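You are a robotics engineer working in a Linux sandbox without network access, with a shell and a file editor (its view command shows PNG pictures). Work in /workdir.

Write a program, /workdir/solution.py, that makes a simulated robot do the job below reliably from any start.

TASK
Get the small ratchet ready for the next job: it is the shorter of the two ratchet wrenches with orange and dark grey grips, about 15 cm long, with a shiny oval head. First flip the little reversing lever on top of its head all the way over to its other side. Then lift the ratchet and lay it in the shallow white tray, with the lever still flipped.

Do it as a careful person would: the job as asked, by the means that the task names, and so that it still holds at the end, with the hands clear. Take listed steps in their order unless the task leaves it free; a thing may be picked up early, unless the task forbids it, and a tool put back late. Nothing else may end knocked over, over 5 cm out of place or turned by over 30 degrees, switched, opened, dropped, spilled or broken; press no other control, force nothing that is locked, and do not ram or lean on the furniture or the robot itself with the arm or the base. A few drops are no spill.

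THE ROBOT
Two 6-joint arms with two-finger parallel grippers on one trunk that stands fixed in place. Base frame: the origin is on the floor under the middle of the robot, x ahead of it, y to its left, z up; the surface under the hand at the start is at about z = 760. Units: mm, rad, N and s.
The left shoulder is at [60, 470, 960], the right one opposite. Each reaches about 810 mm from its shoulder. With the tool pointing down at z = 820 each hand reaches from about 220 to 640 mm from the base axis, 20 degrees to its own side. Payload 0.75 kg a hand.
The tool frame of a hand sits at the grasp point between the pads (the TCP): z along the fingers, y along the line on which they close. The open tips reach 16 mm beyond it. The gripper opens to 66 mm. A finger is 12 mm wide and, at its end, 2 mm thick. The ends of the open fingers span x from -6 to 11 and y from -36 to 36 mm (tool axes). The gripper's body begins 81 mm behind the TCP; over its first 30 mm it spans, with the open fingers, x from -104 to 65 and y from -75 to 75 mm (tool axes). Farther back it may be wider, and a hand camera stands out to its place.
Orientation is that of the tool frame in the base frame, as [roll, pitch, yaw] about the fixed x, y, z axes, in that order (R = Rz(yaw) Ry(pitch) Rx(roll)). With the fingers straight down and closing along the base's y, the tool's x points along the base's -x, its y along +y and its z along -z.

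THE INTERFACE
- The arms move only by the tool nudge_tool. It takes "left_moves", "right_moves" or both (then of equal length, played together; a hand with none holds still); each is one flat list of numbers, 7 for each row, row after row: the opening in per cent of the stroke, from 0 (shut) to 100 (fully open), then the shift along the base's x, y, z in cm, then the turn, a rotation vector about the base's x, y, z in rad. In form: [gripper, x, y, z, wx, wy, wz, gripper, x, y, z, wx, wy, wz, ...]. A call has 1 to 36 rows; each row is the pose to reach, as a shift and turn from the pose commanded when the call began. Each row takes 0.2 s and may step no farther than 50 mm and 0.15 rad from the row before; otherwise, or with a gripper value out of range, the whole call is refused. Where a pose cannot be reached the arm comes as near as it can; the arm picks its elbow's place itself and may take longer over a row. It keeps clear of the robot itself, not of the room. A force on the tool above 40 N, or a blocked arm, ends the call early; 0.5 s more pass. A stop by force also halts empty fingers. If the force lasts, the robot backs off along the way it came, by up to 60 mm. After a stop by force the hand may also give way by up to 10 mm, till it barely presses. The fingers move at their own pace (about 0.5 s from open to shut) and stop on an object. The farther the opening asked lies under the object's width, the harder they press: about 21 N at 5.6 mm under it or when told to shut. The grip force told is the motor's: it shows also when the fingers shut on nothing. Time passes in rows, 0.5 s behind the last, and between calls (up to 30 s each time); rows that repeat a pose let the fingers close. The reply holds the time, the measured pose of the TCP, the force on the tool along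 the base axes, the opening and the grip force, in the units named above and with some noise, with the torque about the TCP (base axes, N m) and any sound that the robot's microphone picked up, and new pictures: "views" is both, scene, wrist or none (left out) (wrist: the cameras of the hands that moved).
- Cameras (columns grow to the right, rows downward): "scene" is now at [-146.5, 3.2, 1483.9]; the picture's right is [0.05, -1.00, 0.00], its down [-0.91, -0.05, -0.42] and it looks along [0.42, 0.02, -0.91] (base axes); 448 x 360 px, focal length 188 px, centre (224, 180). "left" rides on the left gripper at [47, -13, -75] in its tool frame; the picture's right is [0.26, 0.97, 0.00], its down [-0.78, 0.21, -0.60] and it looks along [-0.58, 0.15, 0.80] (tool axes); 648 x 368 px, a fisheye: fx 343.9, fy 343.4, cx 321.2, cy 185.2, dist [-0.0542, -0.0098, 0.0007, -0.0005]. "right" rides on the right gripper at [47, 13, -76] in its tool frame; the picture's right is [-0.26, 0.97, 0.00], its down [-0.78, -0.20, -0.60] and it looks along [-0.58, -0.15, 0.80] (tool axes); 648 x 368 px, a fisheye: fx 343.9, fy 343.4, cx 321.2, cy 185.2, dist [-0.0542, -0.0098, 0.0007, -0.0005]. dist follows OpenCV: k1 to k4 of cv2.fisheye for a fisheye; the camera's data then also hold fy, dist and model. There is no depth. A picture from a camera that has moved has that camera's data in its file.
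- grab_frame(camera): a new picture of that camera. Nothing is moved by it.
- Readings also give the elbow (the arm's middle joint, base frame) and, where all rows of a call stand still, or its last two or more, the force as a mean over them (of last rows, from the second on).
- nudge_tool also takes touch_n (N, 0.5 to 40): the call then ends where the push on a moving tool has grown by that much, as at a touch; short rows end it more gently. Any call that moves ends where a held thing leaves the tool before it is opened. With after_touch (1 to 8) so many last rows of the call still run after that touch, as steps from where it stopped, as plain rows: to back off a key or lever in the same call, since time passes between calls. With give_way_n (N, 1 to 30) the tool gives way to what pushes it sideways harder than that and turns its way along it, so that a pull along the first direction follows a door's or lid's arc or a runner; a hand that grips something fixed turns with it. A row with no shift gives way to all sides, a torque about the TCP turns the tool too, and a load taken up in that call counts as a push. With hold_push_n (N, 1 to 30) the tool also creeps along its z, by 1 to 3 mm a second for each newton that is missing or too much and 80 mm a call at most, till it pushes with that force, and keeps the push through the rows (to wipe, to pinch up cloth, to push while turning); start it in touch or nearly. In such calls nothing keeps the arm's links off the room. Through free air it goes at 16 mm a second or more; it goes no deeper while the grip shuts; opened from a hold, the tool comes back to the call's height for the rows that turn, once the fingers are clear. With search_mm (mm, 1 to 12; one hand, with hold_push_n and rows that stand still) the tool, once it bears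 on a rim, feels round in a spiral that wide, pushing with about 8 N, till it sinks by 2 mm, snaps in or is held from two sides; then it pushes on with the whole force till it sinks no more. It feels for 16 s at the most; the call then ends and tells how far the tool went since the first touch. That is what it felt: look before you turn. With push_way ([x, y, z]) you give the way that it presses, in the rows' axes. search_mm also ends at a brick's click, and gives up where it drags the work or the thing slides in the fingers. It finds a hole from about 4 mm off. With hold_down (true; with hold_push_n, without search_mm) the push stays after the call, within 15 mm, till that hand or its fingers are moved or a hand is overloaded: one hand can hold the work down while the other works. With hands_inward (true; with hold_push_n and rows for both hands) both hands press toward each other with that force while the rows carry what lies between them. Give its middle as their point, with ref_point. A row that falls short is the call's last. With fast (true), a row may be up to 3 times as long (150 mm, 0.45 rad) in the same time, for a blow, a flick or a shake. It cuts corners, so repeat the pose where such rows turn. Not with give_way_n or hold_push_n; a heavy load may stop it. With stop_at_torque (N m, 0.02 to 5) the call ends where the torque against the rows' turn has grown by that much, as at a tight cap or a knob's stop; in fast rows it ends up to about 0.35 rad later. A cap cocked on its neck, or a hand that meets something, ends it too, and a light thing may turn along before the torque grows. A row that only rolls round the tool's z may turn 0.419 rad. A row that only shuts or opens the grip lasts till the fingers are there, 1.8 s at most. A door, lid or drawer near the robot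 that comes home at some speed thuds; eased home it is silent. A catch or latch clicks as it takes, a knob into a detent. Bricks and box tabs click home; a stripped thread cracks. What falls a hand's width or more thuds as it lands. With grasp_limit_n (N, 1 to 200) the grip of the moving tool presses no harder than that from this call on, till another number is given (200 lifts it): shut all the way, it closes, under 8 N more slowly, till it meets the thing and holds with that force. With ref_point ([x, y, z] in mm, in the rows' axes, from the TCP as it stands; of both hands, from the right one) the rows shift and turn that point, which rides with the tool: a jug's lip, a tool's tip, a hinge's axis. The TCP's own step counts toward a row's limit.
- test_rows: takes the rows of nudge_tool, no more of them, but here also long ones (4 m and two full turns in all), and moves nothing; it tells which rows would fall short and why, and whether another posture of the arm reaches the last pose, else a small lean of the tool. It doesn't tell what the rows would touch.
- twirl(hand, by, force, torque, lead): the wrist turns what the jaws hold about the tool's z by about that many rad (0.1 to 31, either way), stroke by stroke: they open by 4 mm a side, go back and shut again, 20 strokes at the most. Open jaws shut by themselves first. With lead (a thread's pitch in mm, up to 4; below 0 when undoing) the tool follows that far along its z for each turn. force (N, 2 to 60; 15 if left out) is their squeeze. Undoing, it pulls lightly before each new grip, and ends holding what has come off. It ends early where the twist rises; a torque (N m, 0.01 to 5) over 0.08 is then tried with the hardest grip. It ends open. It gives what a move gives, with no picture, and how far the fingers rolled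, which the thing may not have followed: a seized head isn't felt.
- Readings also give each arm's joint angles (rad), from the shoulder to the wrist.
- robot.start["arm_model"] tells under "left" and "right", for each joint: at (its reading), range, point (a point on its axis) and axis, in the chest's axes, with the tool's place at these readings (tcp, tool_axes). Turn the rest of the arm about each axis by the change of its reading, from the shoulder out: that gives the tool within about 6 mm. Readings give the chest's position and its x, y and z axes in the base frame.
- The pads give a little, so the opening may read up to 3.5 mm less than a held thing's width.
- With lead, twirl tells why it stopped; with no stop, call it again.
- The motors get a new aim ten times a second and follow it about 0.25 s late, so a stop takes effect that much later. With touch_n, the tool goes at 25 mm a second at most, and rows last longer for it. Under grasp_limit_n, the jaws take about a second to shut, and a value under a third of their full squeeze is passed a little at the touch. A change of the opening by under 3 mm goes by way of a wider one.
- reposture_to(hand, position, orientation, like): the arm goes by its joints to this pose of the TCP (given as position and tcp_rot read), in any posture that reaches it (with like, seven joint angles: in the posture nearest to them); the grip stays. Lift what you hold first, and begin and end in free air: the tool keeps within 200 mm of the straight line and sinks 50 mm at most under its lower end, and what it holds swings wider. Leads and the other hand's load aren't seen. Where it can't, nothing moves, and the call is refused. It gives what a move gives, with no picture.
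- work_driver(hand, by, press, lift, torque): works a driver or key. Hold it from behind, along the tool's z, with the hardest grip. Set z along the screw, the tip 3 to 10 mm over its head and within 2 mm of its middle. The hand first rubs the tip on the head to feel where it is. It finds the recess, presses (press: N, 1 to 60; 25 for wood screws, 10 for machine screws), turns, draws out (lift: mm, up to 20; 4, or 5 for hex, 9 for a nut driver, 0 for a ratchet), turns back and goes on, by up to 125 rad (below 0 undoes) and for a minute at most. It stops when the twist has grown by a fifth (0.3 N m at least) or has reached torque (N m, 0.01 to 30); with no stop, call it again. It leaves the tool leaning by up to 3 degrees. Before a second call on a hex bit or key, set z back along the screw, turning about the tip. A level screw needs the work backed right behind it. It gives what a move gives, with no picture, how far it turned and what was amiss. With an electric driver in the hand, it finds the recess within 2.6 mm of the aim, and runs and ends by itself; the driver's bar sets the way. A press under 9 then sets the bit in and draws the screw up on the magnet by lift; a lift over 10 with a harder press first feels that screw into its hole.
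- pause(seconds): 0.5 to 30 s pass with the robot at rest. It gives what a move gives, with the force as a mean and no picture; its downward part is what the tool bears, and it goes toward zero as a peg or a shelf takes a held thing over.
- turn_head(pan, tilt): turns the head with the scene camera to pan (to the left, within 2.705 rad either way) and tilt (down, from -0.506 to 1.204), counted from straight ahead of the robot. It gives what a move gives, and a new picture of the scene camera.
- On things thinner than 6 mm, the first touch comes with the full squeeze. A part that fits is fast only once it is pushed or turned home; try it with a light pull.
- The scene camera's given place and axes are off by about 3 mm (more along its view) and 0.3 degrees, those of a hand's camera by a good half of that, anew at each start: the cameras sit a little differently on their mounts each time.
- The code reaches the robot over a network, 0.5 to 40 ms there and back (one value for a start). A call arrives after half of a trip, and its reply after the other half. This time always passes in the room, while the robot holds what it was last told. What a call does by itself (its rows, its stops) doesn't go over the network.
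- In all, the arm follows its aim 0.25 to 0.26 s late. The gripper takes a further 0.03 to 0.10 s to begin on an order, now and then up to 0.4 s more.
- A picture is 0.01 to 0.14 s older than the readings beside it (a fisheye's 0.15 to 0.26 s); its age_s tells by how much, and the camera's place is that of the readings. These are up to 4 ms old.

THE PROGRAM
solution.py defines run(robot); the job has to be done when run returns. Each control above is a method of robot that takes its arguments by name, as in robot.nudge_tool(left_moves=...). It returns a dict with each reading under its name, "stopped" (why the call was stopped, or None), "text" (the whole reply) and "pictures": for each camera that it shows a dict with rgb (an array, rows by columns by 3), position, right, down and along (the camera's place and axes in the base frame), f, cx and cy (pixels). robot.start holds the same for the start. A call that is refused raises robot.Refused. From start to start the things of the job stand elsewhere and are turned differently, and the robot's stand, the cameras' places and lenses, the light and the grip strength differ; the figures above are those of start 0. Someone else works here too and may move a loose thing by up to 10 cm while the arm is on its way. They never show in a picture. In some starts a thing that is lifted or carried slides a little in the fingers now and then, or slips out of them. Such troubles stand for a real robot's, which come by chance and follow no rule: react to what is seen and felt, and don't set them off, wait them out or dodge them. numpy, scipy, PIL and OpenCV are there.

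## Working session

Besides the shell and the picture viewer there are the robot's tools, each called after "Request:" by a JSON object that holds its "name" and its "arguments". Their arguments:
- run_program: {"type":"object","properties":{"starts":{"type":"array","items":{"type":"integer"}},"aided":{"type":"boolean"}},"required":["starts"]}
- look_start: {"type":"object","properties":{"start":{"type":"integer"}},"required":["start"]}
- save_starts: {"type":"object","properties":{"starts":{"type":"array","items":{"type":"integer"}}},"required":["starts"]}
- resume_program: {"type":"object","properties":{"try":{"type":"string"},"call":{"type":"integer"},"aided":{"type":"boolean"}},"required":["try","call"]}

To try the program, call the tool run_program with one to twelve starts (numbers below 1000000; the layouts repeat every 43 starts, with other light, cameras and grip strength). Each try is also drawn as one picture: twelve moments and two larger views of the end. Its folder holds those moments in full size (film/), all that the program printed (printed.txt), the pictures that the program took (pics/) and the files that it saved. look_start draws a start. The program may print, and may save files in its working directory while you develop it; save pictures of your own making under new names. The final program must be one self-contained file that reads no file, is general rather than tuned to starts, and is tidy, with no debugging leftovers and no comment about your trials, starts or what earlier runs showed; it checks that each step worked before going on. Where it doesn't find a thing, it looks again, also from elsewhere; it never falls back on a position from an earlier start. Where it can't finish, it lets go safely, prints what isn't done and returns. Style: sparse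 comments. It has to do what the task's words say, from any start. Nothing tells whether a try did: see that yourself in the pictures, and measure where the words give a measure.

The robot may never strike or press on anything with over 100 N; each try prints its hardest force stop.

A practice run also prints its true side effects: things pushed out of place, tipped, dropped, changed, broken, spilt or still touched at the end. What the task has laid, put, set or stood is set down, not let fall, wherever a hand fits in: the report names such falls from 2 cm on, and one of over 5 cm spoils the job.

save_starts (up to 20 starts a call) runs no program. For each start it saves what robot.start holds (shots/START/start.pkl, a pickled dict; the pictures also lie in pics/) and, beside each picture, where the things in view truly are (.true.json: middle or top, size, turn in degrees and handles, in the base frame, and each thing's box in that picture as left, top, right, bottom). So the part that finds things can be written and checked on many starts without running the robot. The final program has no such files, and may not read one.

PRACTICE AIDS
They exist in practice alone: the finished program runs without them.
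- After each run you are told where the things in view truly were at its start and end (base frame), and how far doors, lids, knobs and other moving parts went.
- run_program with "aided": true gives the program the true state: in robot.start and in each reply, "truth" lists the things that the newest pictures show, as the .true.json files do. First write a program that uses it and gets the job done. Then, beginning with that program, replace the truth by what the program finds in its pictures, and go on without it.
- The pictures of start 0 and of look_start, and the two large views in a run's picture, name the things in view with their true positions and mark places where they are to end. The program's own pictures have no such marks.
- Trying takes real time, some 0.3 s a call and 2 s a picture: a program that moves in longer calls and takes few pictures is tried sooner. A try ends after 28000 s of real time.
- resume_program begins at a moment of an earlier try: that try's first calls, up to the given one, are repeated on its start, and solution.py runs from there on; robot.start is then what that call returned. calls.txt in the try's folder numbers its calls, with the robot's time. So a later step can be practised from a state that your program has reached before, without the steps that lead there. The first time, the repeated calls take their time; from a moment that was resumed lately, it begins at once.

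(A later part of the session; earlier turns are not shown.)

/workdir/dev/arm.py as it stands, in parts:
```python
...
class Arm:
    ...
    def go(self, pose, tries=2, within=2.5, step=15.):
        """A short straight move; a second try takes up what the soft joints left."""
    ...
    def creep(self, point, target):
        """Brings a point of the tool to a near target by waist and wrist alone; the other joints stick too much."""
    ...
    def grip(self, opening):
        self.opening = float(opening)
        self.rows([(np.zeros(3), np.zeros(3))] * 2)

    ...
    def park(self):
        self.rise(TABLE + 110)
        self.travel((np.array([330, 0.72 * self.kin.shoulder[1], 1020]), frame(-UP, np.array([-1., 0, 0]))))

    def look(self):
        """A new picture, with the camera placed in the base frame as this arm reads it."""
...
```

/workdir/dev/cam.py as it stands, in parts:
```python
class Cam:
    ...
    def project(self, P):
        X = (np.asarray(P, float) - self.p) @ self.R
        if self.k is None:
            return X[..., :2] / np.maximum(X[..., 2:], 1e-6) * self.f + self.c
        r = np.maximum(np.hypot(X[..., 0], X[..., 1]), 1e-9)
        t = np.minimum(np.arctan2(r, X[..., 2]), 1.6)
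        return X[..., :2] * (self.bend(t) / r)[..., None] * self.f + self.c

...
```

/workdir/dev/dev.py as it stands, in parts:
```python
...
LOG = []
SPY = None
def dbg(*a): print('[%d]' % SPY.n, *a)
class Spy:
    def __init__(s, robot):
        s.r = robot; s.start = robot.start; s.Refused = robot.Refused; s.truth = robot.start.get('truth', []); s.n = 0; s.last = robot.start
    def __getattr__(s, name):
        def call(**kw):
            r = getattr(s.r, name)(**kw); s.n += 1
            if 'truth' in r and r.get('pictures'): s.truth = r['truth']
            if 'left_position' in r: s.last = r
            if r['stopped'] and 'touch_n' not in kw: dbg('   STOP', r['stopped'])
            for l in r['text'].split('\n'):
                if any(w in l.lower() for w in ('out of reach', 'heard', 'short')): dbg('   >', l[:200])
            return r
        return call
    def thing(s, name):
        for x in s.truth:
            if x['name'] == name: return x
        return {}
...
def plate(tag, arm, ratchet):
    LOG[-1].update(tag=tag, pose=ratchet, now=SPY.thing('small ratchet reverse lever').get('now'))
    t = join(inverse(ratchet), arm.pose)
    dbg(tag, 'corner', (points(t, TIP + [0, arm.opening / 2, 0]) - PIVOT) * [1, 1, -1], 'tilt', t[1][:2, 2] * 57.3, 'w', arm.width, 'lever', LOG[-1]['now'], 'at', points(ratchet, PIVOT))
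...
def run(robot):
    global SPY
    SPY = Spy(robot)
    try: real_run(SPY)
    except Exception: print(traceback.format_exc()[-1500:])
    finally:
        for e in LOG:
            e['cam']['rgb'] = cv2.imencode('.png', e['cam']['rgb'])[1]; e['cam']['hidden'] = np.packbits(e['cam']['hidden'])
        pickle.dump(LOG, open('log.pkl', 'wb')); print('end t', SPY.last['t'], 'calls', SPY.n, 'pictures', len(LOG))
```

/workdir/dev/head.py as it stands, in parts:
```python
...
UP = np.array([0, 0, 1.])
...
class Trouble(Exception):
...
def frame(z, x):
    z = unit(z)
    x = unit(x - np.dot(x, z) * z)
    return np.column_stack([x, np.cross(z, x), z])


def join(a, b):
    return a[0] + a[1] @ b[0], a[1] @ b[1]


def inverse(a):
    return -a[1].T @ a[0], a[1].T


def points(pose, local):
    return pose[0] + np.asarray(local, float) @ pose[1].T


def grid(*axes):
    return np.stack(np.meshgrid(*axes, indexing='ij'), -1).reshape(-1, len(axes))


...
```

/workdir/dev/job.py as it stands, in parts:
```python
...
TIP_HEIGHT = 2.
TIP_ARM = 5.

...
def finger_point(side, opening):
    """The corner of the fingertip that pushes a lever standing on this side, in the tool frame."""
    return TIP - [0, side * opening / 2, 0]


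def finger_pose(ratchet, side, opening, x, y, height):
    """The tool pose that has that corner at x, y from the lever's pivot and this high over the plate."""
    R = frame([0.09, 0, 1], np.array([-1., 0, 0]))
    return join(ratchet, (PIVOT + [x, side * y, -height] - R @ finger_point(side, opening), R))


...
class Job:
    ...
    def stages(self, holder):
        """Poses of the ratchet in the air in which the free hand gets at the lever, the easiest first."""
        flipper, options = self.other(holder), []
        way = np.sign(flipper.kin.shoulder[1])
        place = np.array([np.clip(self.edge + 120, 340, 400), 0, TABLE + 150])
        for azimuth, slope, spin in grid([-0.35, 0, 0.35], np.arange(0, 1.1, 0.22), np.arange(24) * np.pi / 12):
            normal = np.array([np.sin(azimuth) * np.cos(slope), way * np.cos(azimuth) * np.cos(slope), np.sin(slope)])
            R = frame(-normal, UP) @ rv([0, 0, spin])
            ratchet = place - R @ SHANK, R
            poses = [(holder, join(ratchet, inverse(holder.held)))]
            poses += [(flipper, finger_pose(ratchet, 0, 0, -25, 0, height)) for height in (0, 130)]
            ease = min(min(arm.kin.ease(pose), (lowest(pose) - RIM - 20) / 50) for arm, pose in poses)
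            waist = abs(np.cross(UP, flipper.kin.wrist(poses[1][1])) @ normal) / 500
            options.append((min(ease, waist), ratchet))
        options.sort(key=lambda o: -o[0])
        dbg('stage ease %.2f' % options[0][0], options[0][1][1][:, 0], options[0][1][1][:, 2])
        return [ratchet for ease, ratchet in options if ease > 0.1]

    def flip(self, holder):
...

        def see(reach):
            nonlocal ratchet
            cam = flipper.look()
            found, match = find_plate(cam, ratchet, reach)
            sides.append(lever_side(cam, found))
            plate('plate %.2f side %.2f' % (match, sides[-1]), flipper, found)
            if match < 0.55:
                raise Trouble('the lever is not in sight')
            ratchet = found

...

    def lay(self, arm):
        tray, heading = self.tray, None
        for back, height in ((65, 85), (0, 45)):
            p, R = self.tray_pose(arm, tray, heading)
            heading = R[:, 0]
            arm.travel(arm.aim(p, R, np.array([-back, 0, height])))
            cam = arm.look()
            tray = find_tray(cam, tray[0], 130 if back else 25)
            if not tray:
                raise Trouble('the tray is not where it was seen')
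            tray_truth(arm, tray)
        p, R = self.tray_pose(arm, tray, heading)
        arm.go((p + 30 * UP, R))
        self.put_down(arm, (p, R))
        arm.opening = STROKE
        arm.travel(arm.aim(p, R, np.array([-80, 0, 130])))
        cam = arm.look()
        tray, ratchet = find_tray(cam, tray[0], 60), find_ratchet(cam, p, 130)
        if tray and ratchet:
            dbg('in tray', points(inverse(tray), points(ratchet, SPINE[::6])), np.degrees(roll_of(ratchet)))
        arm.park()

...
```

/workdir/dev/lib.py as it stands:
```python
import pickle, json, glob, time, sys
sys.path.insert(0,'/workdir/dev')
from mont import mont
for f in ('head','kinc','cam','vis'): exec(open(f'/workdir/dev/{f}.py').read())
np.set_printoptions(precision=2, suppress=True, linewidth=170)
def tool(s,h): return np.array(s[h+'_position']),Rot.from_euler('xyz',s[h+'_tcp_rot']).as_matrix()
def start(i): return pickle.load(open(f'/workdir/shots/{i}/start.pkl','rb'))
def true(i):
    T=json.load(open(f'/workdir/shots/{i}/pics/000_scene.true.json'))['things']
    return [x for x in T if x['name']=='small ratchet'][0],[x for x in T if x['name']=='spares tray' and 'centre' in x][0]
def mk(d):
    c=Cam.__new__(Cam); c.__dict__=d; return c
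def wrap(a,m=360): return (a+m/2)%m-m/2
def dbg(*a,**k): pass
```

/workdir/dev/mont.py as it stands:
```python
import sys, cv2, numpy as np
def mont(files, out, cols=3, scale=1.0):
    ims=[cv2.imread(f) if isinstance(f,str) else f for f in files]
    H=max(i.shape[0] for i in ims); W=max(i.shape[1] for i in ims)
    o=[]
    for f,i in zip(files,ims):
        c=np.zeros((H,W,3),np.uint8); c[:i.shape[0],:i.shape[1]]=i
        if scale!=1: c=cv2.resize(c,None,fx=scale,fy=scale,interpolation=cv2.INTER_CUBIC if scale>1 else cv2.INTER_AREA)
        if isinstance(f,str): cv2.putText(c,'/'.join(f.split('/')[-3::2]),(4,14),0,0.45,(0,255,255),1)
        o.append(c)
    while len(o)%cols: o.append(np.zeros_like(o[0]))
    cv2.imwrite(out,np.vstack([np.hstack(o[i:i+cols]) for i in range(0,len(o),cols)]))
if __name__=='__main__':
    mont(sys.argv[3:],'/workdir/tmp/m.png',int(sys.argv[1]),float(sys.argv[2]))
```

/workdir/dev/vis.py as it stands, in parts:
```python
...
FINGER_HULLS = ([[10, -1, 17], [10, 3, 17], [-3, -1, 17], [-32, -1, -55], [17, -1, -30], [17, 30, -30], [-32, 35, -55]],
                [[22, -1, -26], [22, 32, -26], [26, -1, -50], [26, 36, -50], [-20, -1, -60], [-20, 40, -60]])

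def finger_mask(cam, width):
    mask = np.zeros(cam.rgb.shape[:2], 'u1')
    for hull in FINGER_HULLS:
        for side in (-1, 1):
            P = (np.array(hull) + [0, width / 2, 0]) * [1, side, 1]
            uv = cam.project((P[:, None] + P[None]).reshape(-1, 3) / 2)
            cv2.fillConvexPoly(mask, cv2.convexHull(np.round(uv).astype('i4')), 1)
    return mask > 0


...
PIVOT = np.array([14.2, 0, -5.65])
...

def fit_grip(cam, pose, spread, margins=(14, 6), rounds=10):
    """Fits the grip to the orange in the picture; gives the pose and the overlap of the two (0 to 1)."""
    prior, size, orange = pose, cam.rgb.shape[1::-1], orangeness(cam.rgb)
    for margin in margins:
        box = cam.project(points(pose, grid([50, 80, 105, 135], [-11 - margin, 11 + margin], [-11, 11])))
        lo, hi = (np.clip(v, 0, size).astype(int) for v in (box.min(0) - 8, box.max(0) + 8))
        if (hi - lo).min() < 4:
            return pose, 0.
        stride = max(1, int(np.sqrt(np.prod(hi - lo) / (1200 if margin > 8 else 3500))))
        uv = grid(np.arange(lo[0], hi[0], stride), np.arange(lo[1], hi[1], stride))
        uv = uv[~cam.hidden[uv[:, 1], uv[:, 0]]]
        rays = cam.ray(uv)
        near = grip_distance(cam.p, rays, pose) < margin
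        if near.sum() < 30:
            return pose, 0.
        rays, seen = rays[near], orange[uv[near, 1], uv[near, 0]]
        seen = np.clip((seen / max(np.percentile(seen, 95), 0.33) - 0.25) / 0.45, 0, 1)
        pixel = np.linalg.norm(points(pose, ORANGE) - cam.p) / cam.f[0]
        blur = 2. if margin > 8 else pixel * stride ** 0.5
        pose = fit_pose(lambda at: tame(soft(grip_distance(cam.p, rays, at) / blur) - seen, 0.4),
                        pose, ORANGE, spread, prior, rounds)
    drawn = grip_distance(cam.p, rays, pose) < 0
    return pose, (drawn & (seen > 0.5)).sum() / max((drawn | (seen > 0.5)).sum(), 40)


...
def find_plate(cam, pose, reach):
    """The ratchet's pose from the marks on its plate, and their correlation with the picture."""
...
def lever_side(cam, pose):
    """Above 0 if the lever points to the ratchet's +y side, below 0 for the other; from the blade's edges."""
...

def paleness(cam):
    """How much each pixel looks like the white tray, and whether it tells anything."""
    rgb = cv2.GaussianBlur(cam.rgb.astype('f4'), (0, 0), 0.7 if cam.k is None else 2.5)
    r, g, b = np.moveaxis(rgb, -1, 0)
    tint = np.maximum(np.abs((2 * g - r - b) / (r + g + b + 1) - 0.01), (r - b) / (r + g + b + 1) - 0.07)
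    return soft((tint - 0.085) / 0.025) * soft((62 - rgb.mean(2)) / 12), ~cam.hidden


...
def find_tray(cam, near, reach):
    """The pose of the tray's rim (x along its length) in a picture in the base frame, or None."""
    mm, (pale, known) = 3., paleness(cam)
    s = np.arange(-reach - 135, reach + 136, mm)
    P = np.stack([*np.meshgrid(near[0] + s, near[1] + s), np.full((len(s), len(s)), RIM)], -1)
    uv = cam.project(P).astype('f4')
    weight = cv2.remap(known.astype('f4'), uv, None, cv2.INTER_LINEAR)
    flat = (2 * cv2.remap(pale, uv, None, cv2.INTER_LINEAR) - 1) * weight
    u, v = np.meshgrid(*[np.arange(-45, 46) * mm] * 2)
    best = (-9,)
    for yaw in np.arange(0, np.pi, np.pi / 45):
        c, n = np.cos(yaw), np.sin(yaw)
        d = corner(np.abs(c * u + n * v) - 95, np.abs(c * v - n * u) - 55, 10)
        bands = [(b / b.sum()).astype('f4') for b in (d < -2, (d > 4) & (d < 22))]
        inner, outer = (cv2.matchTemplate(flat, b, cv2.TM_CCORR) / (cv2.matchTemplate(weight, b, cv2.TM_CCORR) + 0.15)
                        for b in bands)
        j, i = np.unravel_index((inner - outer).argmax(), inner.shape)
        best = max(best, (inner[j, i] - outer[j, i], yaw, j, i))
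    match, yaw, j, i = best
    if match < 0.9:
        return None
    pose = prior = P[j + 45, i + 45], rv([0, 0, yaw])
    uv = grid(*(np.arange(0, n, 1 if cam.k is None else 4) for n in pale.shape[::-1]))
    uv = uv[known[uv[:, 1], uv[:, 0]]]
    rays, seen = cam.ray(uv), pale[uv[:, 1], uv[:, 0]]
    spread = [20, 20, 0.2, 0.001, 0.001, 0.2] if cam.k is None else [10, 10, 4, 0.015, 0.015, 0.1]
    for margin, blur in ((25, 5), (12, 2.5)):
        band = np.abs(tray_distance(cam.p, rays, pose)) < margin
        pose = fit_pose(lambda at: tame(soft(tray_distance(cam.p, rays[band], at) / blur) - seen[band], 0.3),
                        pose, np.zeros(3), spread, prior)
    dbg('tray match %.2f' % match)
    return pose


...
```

Request:
{"name": "run_program", "arguments": {"starts": [1], "aided": true}}

```text
start 1: the program ran to its end; ended at 107 s after 87 calls; force stops 0; side effects: small ratchet is still touched; picture: runs/015_start1/film.png
truly, at the start (base frame, mm): small ratchet middle [395.0, 74.0, 771.0], turned -179.0 degrees; spares tray top [441.0, -108.0, 763.0], turned 76.0 degrees; star bit socket middle [454.0, 65.0, 791.0], turned -179.0 degrees; small ratchet drive middle [454.0, 71.0, 779.0], turned to 0.0 degrees (shut 0.0, open 360.0); spares tray middle [441.0, -108.0, 771.0], turned 76.0 degrees; long spline bit middle [618.0, 179.0, 774.0], turned -102.0 degrees; long spline bit middle [633.0, 175.0, 774.0], turned -102.0 degrees; spinner handle middle [635.0, 356.0, 772.0], turned 100.0 degrees; long hex bit middle [648.0, 173.0, 774.0], turned -102.0 degrees; long hex bit middle [664.0, 169.0, 774.0], turned -102.0 degrees; big ratchet middle [713.0, 256.0, 778.0], turned 177.0 degrees; long star bit middle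 [701.0, 161.0, 774.0], turned -102.0 degrees; bit case middle [706.0, 166.0, 770.0], turned -102.0 degrees; long star bit middle [718.0, 158.0, 774.0], turned -102.0 degrees; worn sealing ring middle [642.0, 422.0, 769.0], turned -90.0 degrees; bit case lid middle [682.0, 52.0, 772.0], turned to 180.0 degrees (shut 0.0, open 180.0)
truly, at the end (base frame, mm): small ratchet reverse lever middle [433.0, -133.0, 835.0], turned to 5.7 degrees (shut -25.0, open 25.0); small ratchet middle [427.0, -175.0, 845.0], turned -104.0 degrees; spares tray top [441.0, -108.0, 763.0], turned 76.0 degrees; small ratchet drive middle [446.0, -119.0, 849.0], turned to -0.0 degrees (shut 0.0, open 360.0); small ratchet release button middle [438.0, -117.0, 835.0], slid to -0.0 (shut 0.0, open 3.0); star bit socket middle [453.0, -119.0, 861.0], turned -104.0 degrees; spares tray middle [441.0, -108.0, 771.0], turned 76.0 degrees; loose bolt middle [587.0, -337.0, 768.0], turned 68.0 degrees; bolt tray middle [610.0, -380.0, 770.0], turned -88.0 degrees; bit case lid middle [682.0, 52.0, 772.0], turned to 180.0 degrees (shut 0.0, open 180.0); pressure screw middle [792.0, -160.0, 792.0], turned to 0.0 degrees (shut 0.0, open 720.0); cover bolt middle [800.0, -184.0, 818.0], turned -90.0 degrees; cover bolt middle [800.0, -136.0, 818.0], turned -90.0 degrees; spinner handle middle [635.0, 356.0, 772.0], turned 100.0 degrees; vent valve middle [794.0, -260.0, 810.0], turned to 0.0 degrees (shut 0.0, open 90.0); long spline bit middle [618.0, 179.0, 774.0], turned -102.0 degrees
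truly, parts that move: small ratchet drive turns from 0 (shut) to 360 (open) degrees: 0 at the start, 0 to 0 on the way, -0 at the end; bit case lid turns from 0 (shut) to 180 (open) degrees: 180 at the start, 180 to 180 on the way, 180 at the end; bit case catch turns from 0 (shut) to 25 (open) degrees: -0 at the start, -0 to -0 on the way, -0 at the end; small ratchet reverse lever turns from -25 (shut) to 25 (open) degrees: -25 at the start, -25 to 5.7 on the way, 5.7 at the end; small ratchet release button slides from 0 (shut) to 3 (open) mm: -0 at the start, -0 to -0 on the way, -0 at the end; test pump slides from 0 (shut) to 55 (open) mm: -0 at the start, -0 to -0 on the way, -0 at the end; pressure screw turns from 0 (shut) to 720 (open) degrees: 0 at the start, 0 to 0 on the way, 0 at the end; vent valve turns from 0 (shut) to 90 (open) degrees: 0 at the start, 0 to 0 on the way, 0 at the end
3.8   6.7 766.5] true [314.0, -2.0, 771.0] lever None
[32] near 0.95 right shank in tool [-20.5  -1.5  32.2] X [57.3  0.1  1.3] roll -27 at [315.    7.5 768.8] true [314.0, -2.0, 771.0] lever None
[34] touch True left 1.4 [-7.3, -12.5, -0.2]
[34] miss [-1.4 -0.5  0. ]
[35] width 10.6
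[38] held 0.96 right shank in tool [-2.6  0.4  6.4] X [57.3 -0.6  0.4] roll -30 at [314.2  10.3 830.2] true [313.0, 0.0, 832.0] lever None
[38] stage ease 0.59 [-1. -0.  0.] [ 0.  -1.  -0.2]
[48] calibrate left 66.0 [ 46.3 -10.9 -74.8]
[50] calibrate left 25 [ 46.2 -11.  -74.6]
[52] calibrate left 50 [ 46.  -10.9 -74.1]
[54] plate 0.98 side -3.12 corner [ -6.7 -13.3  61.5] tilt [6.6 2.4] w 39.7 lever -25.0 at [406.5   8.7 920.7]
[56] plate 0.97 side -3.82 corner [ -9.3 -22.6  46.4] tilt [5.9 2.2] w 39.7 lever -25.0 at [407.    8.4 919.7]
[58] plate 0.96 side -1.81 corner [ -1.4 -21.6  24.4] tilt [ 6.  -0.2] w 39.7 lever -25.0 at [406.4   8.8 917.5]
[60] plate 0.81 side -1.46 corner [  1.8 -21.7  14.3] tilt [4.7 0.8] w 39.7 lever -25.0 at [405.6   8.3 916.6]
[62] plate 0.69 side -2.72 corner [  4.9 -12.3   7.2] tilt [0.9 0.8] w 39.7 lever -25.0 at [406.1  12.  915.3]
[65] plate 0.62 side -2.98 corner [ 4.  -8.4  3.9] tilt [-2.2  3.3] w 39.7 lever -25.0 at [404.9   9.4 915.5]
[67] plate 0.73 side -2.96 corner [ 4.8 -8.4  4.4] tilt [-1.4  3.1] w 39.7 lever -25.0 at [404.5   7.3 915.6]
[72] plate 0.71 side -1.58 corner [ 4.3 -8.9  1.4] tilt [-2.  -0.8] w 39.7 lever -25.0 at [404.3   7.8 914.1]
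[74] plate 0.73 side -0.86 corner [ 6.  -4.1 -2.7] tilt [-3.4 -2.8] w 22.7 lever -14.1 at [405.6  12.  913.2]
[76] plate 0.72 side 0.69 corner [ 6.8 -3.2 -5.1] tilt [-4.9 -0.9] w 20.8 lever -5.7 at [405.9  13.8 913. ]
[78] plate 0.72 side 1.39 corner [ 6.3 -2.6 -4.9] tilt [-6.1 -3.3] w 17.5 lever 5.7 at [406.2  14.3 913.1]
[80] plate 0.75 side 0.48 corner [  6.5 -13.2  -3.2] tilt [-8.9 -4. ] w 39.7 lever 5.7 at [405.8  12.9 913. ]
[82] plate 0.98 side 0.85 corner [ -6.4 -17.3  27.5] tilt [16.4  6.1] w 39.7 lever 5.7 at [403.9   6.9 916.7]
Traceback (most recent call last):
  File "solution.py", line 990, in run
    try: real_run(SPY)
         ~~~~~~~~^^^^^
  File "solution.py", line 948, in run
    Job(robot).do()
    ~~~~~~~~~~~~~^^
  File "solution.py", line 944, in do
    self.lay(holder)
    ~~~~~~~~^^^^^^^^
  File "solution.py", line 926, in lay
    raise Trouble('the tray is not where it was seen')
<run_path>.Trouble: the tray is not where it was seen

end t 107.1 calls 87 pictures 26
```

```bash
cd /workdir; head -30 runs/015_start1/printed.txt; cat >> dev/lib.py <<'E'
def load(run):
    L=pickle.load(open(glob.glob(f'/workdir/runs/{run}*/log.pkl')[0],'rb'))
    for e in L:
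        d=e['cam']; d['rgb']=cv2.imdecode(d['rgb'],1); d['hidden']=np.unpackbits(d['hidden'])[:d['rgb'].shape[0]*d['rgb'].shape[1]].reshape(d['rgb'].shape[:2])>0; e['cam']=mk(d)
    return L
def bgr(e,txt=True):
    im=e['cam'].rgb[:,:,::-1].copy()
    if txt: cv2.putText(im,'%d %s'%(e['n'],e.get('tag','')),(4,360),0,.6,(0,255,255),2)
    return im
E
cd dev; cat > v1.py <<'E'
exec(open('lib.py').read())
L=load(sys.argv[1]); ns=[int(a) for a in sys.argv[4:]]
print([e['n'] for e in L])
mont([cv2.resize(bgr(e),None,fx=float(sys.argv[3]),fy=float(sys.argv[3]),interpolation=cv2.INTER_AREA) for e in L if not ns or e['n'] in ns],'../tmp/m.png',int(sys.argv[2]))
E
python3 v1.py 015 4 0.7
```

```text
[3] tray match 1.61
[3] survey [ 445.5 -110.9  782. ] 235.0 [375.5  69.  771. ] [569.6 344.1 771. ] [638.3 357.  771. ] [697.9 259.8 771. ] [375.6  71.7 771. ] [570.6 346.4 771. ] [640.7 356.9 771. ] [695.4 259.5 771. ]
[5]   spot [354.7  65.2] overlap 0.87 height 2 pitch -0.04
[5]   spot [354.7  65.2] overlap 0.87 height 2 pitch -0.05
[7]   spot [363.7  70.7] overlap 0.92 height -4 pitch 0.02
[7]   spot [363.7  70.7] overlap 0.91 height -5 pitch 0.02
[7] mid left shank in tool [-79.2   0.3  73.4] X [57.2  2.1 -1.4] roll -25 at [404.   74.1 766.6] true [395.0, 74.0, 771.0] lever None
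[10] near 0.94 left shank in tool [-22.2   3.8  32.3] X [57.3  0.1 -0.8] roll -26 at [407.   76.4 769.6] true [395.0, 74.0, 771.0] lever None
[12] touch True left 4.3 [-1.8, 2.4, -0.4]
[12] miss [ 0.9 -0.   0. ]
[13] width 10.6
[16] held 0.94 left shank in tool [-0.7 -0.8  7.7] X [57.3  0.8  1.2] roll -29 at [409.   75.9 829.8] true [396.0, 73.0, 829.0] lever None
[16] relay cost 4 room 76
[20] touch True left 0.5 [-0.8, 2.1, -1.2]
[20] down left shank in tool [-0.7 -0.8  7.7] X [57.3  0.8  1.2] roll -28 at [312.1  16.3 771.5] true [396.0, 73.0, 829.0] lever None
[27]   spot [316.5 -34.5] overlap 0.90 height -3 pitch -0.09
[27]   spot [316.5 -34.5] overlap 0.90 height -2 pitch -0.11
[29]   spot [318.1 -33.7] overlap 0.94 height -5 pitch -0.02
[29]   spot [318.1 -33.7] overlap 0.94 height -5 pitch -0.03
[29] mid right shank in tool [-68.1  -3.5  72.4] X [57.3  1.4  0.9] roll -26 at [313.8   6.7 766.5] true [314.0, -2.0, 771.0] lever None
[32] near 0.95 right shank in tool [-20.5  -1.5  32.2] X [57.3  0.1  1.3] roll -27 at [315.    7.5 768.8] true [314.0, -2.0, 771.0] lever None
[34] touch True left 1.4 [-7.3, -12.5, -0.2]
[34] miss [-1.4 -0.5  0. ]
[35] width 10.6
[38] held 0.96 right shank in tool [-2.6  0.4  6.4] X [57.3 -0.6  0.4] roll -30 at [314.2  10.3 830.2] true [313.0, 0.0, 832.0] lever None
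[38] stage ease 0.59 [-1. -0.  0.] [ 0.  -1.  -0.2]
[48] calibrate left 66.0 [ 46.3 -10.9 -74.8]
[50] calibrate left 25 [ 46.2 -11.  -74.6]
[52] calibrate left 50 [ 46.  -10.9 -74.1]
[54] plate 0.98 side -3.12 corner [ -6.7 -13.3  61.5] tilt [6.6 2.4] w 39.7 lever -25.0 at [406.5   8.7 920.7]
[3, 5, 7, 10, 16, 27, 29, 32, 38, 48, 50, 52, 54, 56, 58, 60, 62, 65, 67, 72, 74, 76, 78, 80, 82, 87]
```

View /workdir/tmp/m.png

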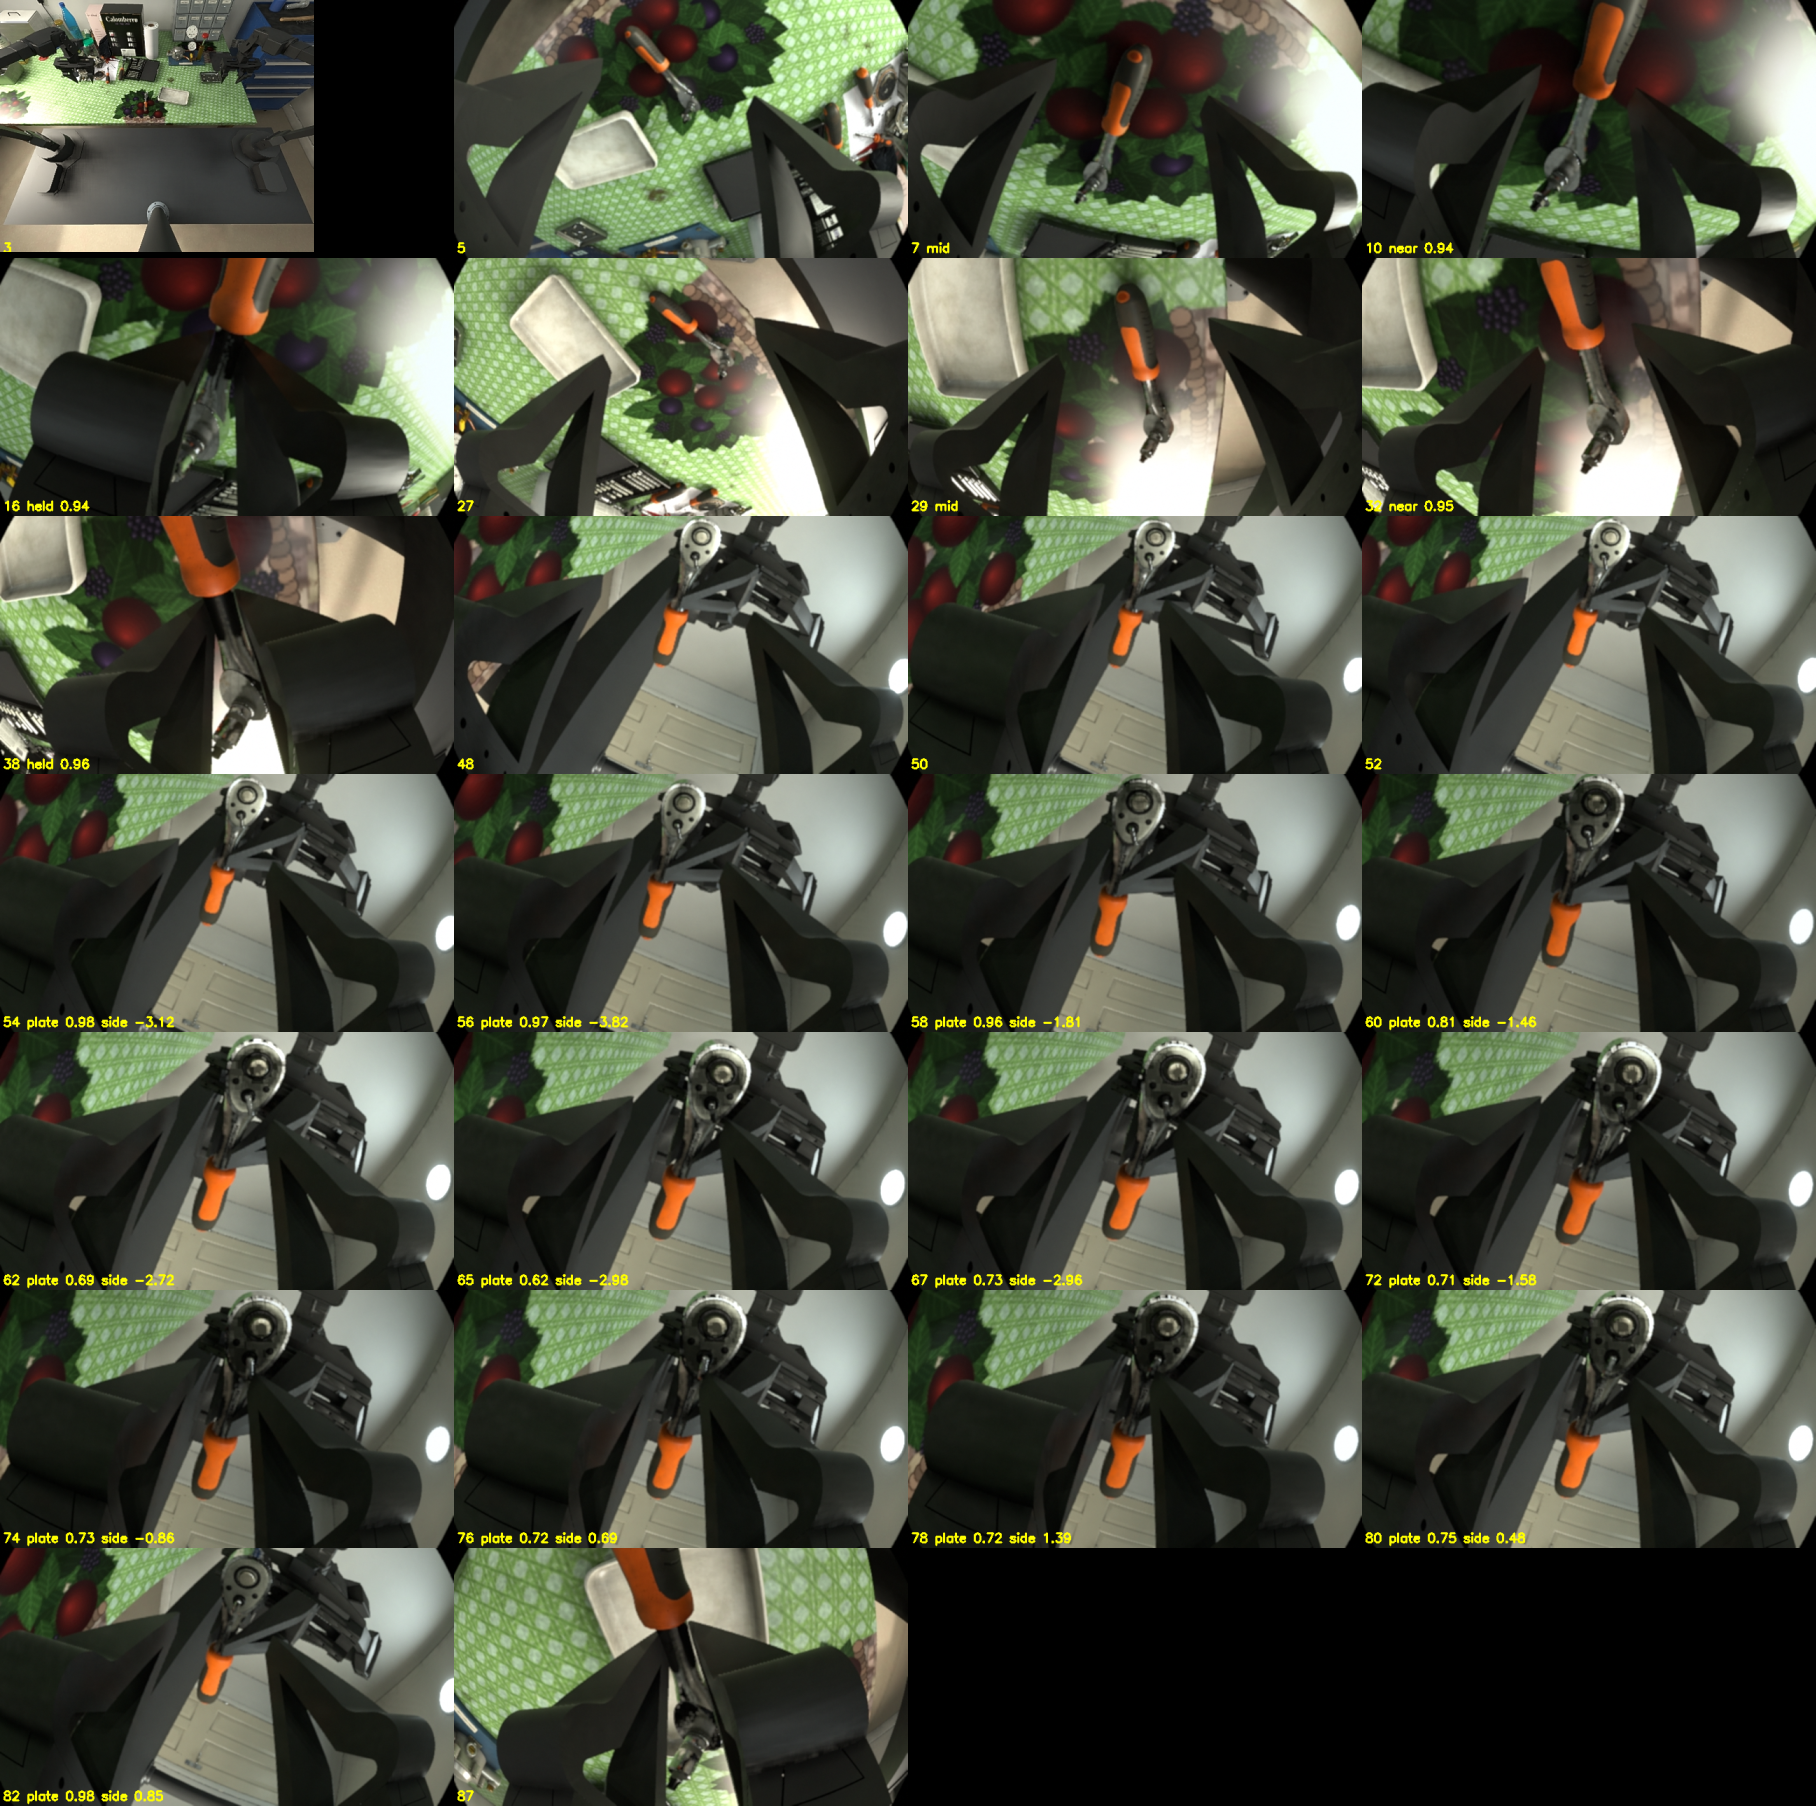

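```bash
cd /workdir/dev; cat >> lib.py <<'E'
def rect(cam,pose,z=-5.65,mm=.1,marks=True,gain=True):
    x,y=np.meshgrid(np.arange(-14,28,mm),np.arange(-13,13,mm),indexing='ij')
    uv=cam.project(points(pose,np.stack([x,y,x*0+z],-1))).astype('f4')
    im=cv2.remap(cam.rgb[:,:,::-1],uv,None,cv2.INTER_CUBIC)
    if gain: im=np.clip((im/np.percentile(im,97))**.6*255,0,255).astype('u1')
    if marks:
        for (cx,cy,r) in ((0,0,6.4),(9.24,6.79,1.29),(9.24,-6.79,1.29),(14.2,0,2.98)):
            for a in np.arange(0,6.28,.4): im[int((cx+r*np.cos(a)+14)/mm):,int((cy+r*np.sin(a)+13)/mm):][:2,:2]=(0,0,255)
    return np.ascontiguousarray(im)
E
cat > v2.py <<'E'
exec(open('lib.py').read())
ims=[]
for r in sys.argv[2:]:
  for e in load(r):
    if e.get('tag','').startswith('plate'):
        im=rect(e['cam'],e['pose']); cv2.putText(im,'%s/%d %s %s'%(r,e['n'],e['tag'][6:10],e['now']),(2,14),0,.55,(0,255,255),2); ims.append(im)
mont(ims,'../tmp/m.png',int(sys.argv[1]))
E
python3 v2.py 7 015
```

```text
(no output)
```

View /workdir/tmp/m.png

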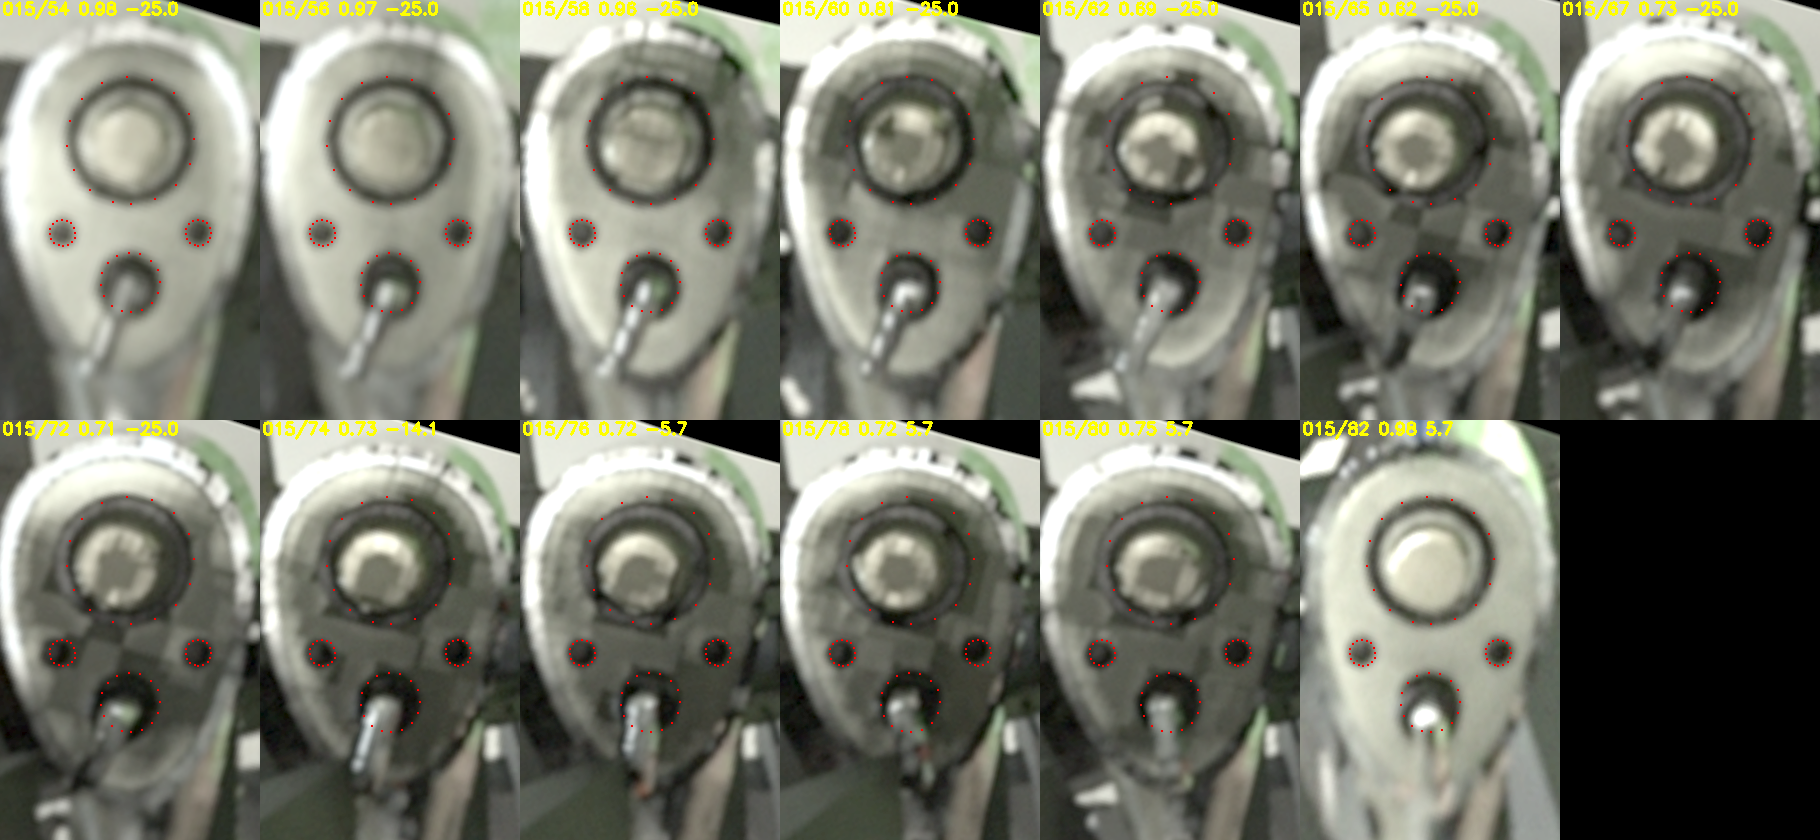

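```bash
cd /workdir/dev; python3 - <<'E'
s=open('dev.py').read()
s=s.replace('''s.n = 0; s.last = robot.start
''','''s.n = 0; s.last = robot.start; s.replies = [pack(robot.start)]; s.old = []
        if RESUME:
            import glob
            s.old = pickle.load(open(glob.glob('/workdir/runs/%s*/replies.pkl' % RESUME[0])[0], 'rb'))[:RESUME[1] + 1]
            s.replies = s.old[:1]; s.start = unpack(s.old[0])
''').replace('''            r = getattr(s.r, name)(**kw); s.n += 1
''','''            s.n += 1
            if s.n < len(s.old):
                assert s.old[s.n]['name'] == name, (s.n, name)
                r = unpack(s.old[s.n])
            else: r = getattr(s.r, name)(**kw)
            s.replies.append(dict(pack(r), name=name))
''').replace("class Spy:",'''def pack(r): return dict(r, pictures={k: dict(p, rgb=cv2.imencode('.png', np.asarray(p['rgb']))[1]) for k, p in (r.get('pictures') or {}).items()})
def unpack(r): return dict(r, pictures={k: dict(p, rgb=cv2.imdecode(p['rgb'], 1)) for k, p in r['pictures'].items()})
class Spy:''').replace("        pickle.dump(LOG,","        pickle.dump(SPY.replies, open('replies.pkl', 'wb')); pickle.dump(LOG,").replace("def dbg(*a): print(","def dbg(*a):\n    if SPY.n >= len(SPY.old) - 1: print(")
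open('dev.py','w').write(s)
s=open('job.py').read()
s=s.replace("R = frame([0.09, 0, 1],","R = frame([np.tan(LEAN), 0, 1],").replace("TIP_ARM = 5.","TIP_ARM = 6.\nLEAN = 0.33")
a=s.index("        def see(reach):"); b=s.index("    def lay(")
s=s[:a]+'''        def see(reach, free=True):
            nonlocal ratchet
            cam = flipper.look()
            found, match = find_plate(cam, ratchet, reach)
            sides.append(lever_side(cam, found))
            plate('plate %.2f side %.2f' % (match, sides[-1]), flipper, found)
            if match < 0.55:
                raise Trouble('the lever is not in sight')
            if not free:
                found = points(found, PIVOT) - ratchet[1] @ PIVOT, ratchet[1]
            ratchet = found

        see(40)
        side = -1
        tip = finger_point(side, opening)
        for x, height in ((-5, 45), (TIP_ARM, 25), (TIP_ARM, 14)):
            flipper.go(finger_pose(ratchet, side, opening, x, 10, height), step=10)
            see(15, height > 30)
        for height in (7, 1.5, 1.5):
            goal = PIVOT + [TIP_ARM, side * 10, -height]
            flipper.creep(tip, points(ratchet, goal))
            see(6, False)
            miss = points(inverse(ratchet), points(flipper.pose, tip)) - goal
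        for y in (0, 1.6, 3.2, 4.8):
            flipper.grip(opening - 2 * (10 + side * miss[1] + y))
            see(6, False)
            dbg(flipper.reading['left_ft_force'], flipper.reading['right_ft_force'], flipper.reading['left_grip_force'])
        flipper.grip(opening)
        see(6, False)
        flipper.go(finger_pose(ratchet, 0, 0, 0, 0, 25), 1, step=10)
        see(10)  # dev
        flipper.go(finger_pose(ratchet, 0, 0, -25, 0, 140), 1, step=25)
        flipper.park()

'''+s[b:]
s=s.replace("for back, height in ((65, 85), (0, 45)):","for back, height in ((95, 110), (85, 48)):").replace("130 if back else 25","130 if height > 60 else 40").replace("        arm.go((p + 30 * UP, R))","        arm.go((p + 42 * UP, R))")
s=s.replace("finger_pose(ratchet, 0, 0, -25, 0,","finger_pose(ratchet, 0, 0, -30, 0,")
open('job.py','w').write(s)
s=open('vis.py').read()
s=s.replace('''def finger_mask(cam, width):
    mask = np.zeros(cam.rgb.shape[:2], 'u1')
    for hull in FINGER_HULLS:
        for side in (-1, 1):
            P = (np.array(hull) + [0, width / 2, 0]) * [1, side, 1]
            uv = cam.project((P[:, None] + P[None]).reshape(-1, 3) / 2)
            cv2.fillConvexPoly(mask, cv2.convexHull(np.round(uv).astype('i4')), 1)
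    return mask > 0
''','''def shadow(cam, hulls):
    """The pixels that these convex bodies cover."""
    mask = np.zeros(cam.rgb.shape[:2], 'u1')
    for P in hulls:
        uv = cam.project((P[:, None] + P[None]).reshape(-1, 3) / 2)
        cv2.fillConvexPoly(mask, cv2.convexHull(np.round(uv).astype('i4')), 1)
    return mask > 0


def finger_mask(cam, width):
    return shadow(cam, [(np.array(hull) + [0, width / 2, 0]) * [1, side, 1] for hull in FINGER_HULLS for side in (-1, 1)])
''').replace("+ 0.15)\n","+ 0.05)\n")
s=s.replace('''def paleness(cam):
    """How much each pixel looks like the white tray, and whether it tells anything."""''','''def paleness(cam):
    """How much each pixel looks like the white tray."""''').replace("/ 12), ~cam.hidden","/ 12)").replace("mm, (pale, known) = 3., paleness(cam)","mm, pale, known = 3., paleness(cam), ~cam.hidden")
s=s.replace("    dbg('tray match %.2f' % match)\n","").replace("    if match < 0.9:","    dbg('tray match %.2f' % match)\n    if match < 1.1:")
s=s.replace('''def fit_grip(cam''','''def ratchet_mask(cam, pose):
    return shadow(cam, [points(pose, grid(*box)) for box in (([-15, 135], [-11, 11], [-11, 11]), ([-9, 9], [-9, 9], [0, 48]))])


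def fit_grip(cam''')
open('vis.py','w').write(s)
s=open('job.py').read()
s=s.replace("            tray = find_tray(cam, tray[0], 130","            cam.hidden |= ratchet_mask(cam, join(arm.pose, arm.held))\n            tray = find_tray(cam, tray[0], 130")
open('job.py','w').write(s)
E
cat > build.sh <<'E'
cd /workdir/dev; (cat head.py kinc.py cam.py vis.py arm.py job.py; echo; echo "RESUME = ${1:-None}"; cat dev.py $2) > ../solution.py; python3 -c "import ast;ast.parse(open('/workdir/solution.py').read())"
E
sh build.sh
```

```text
(no output)
```

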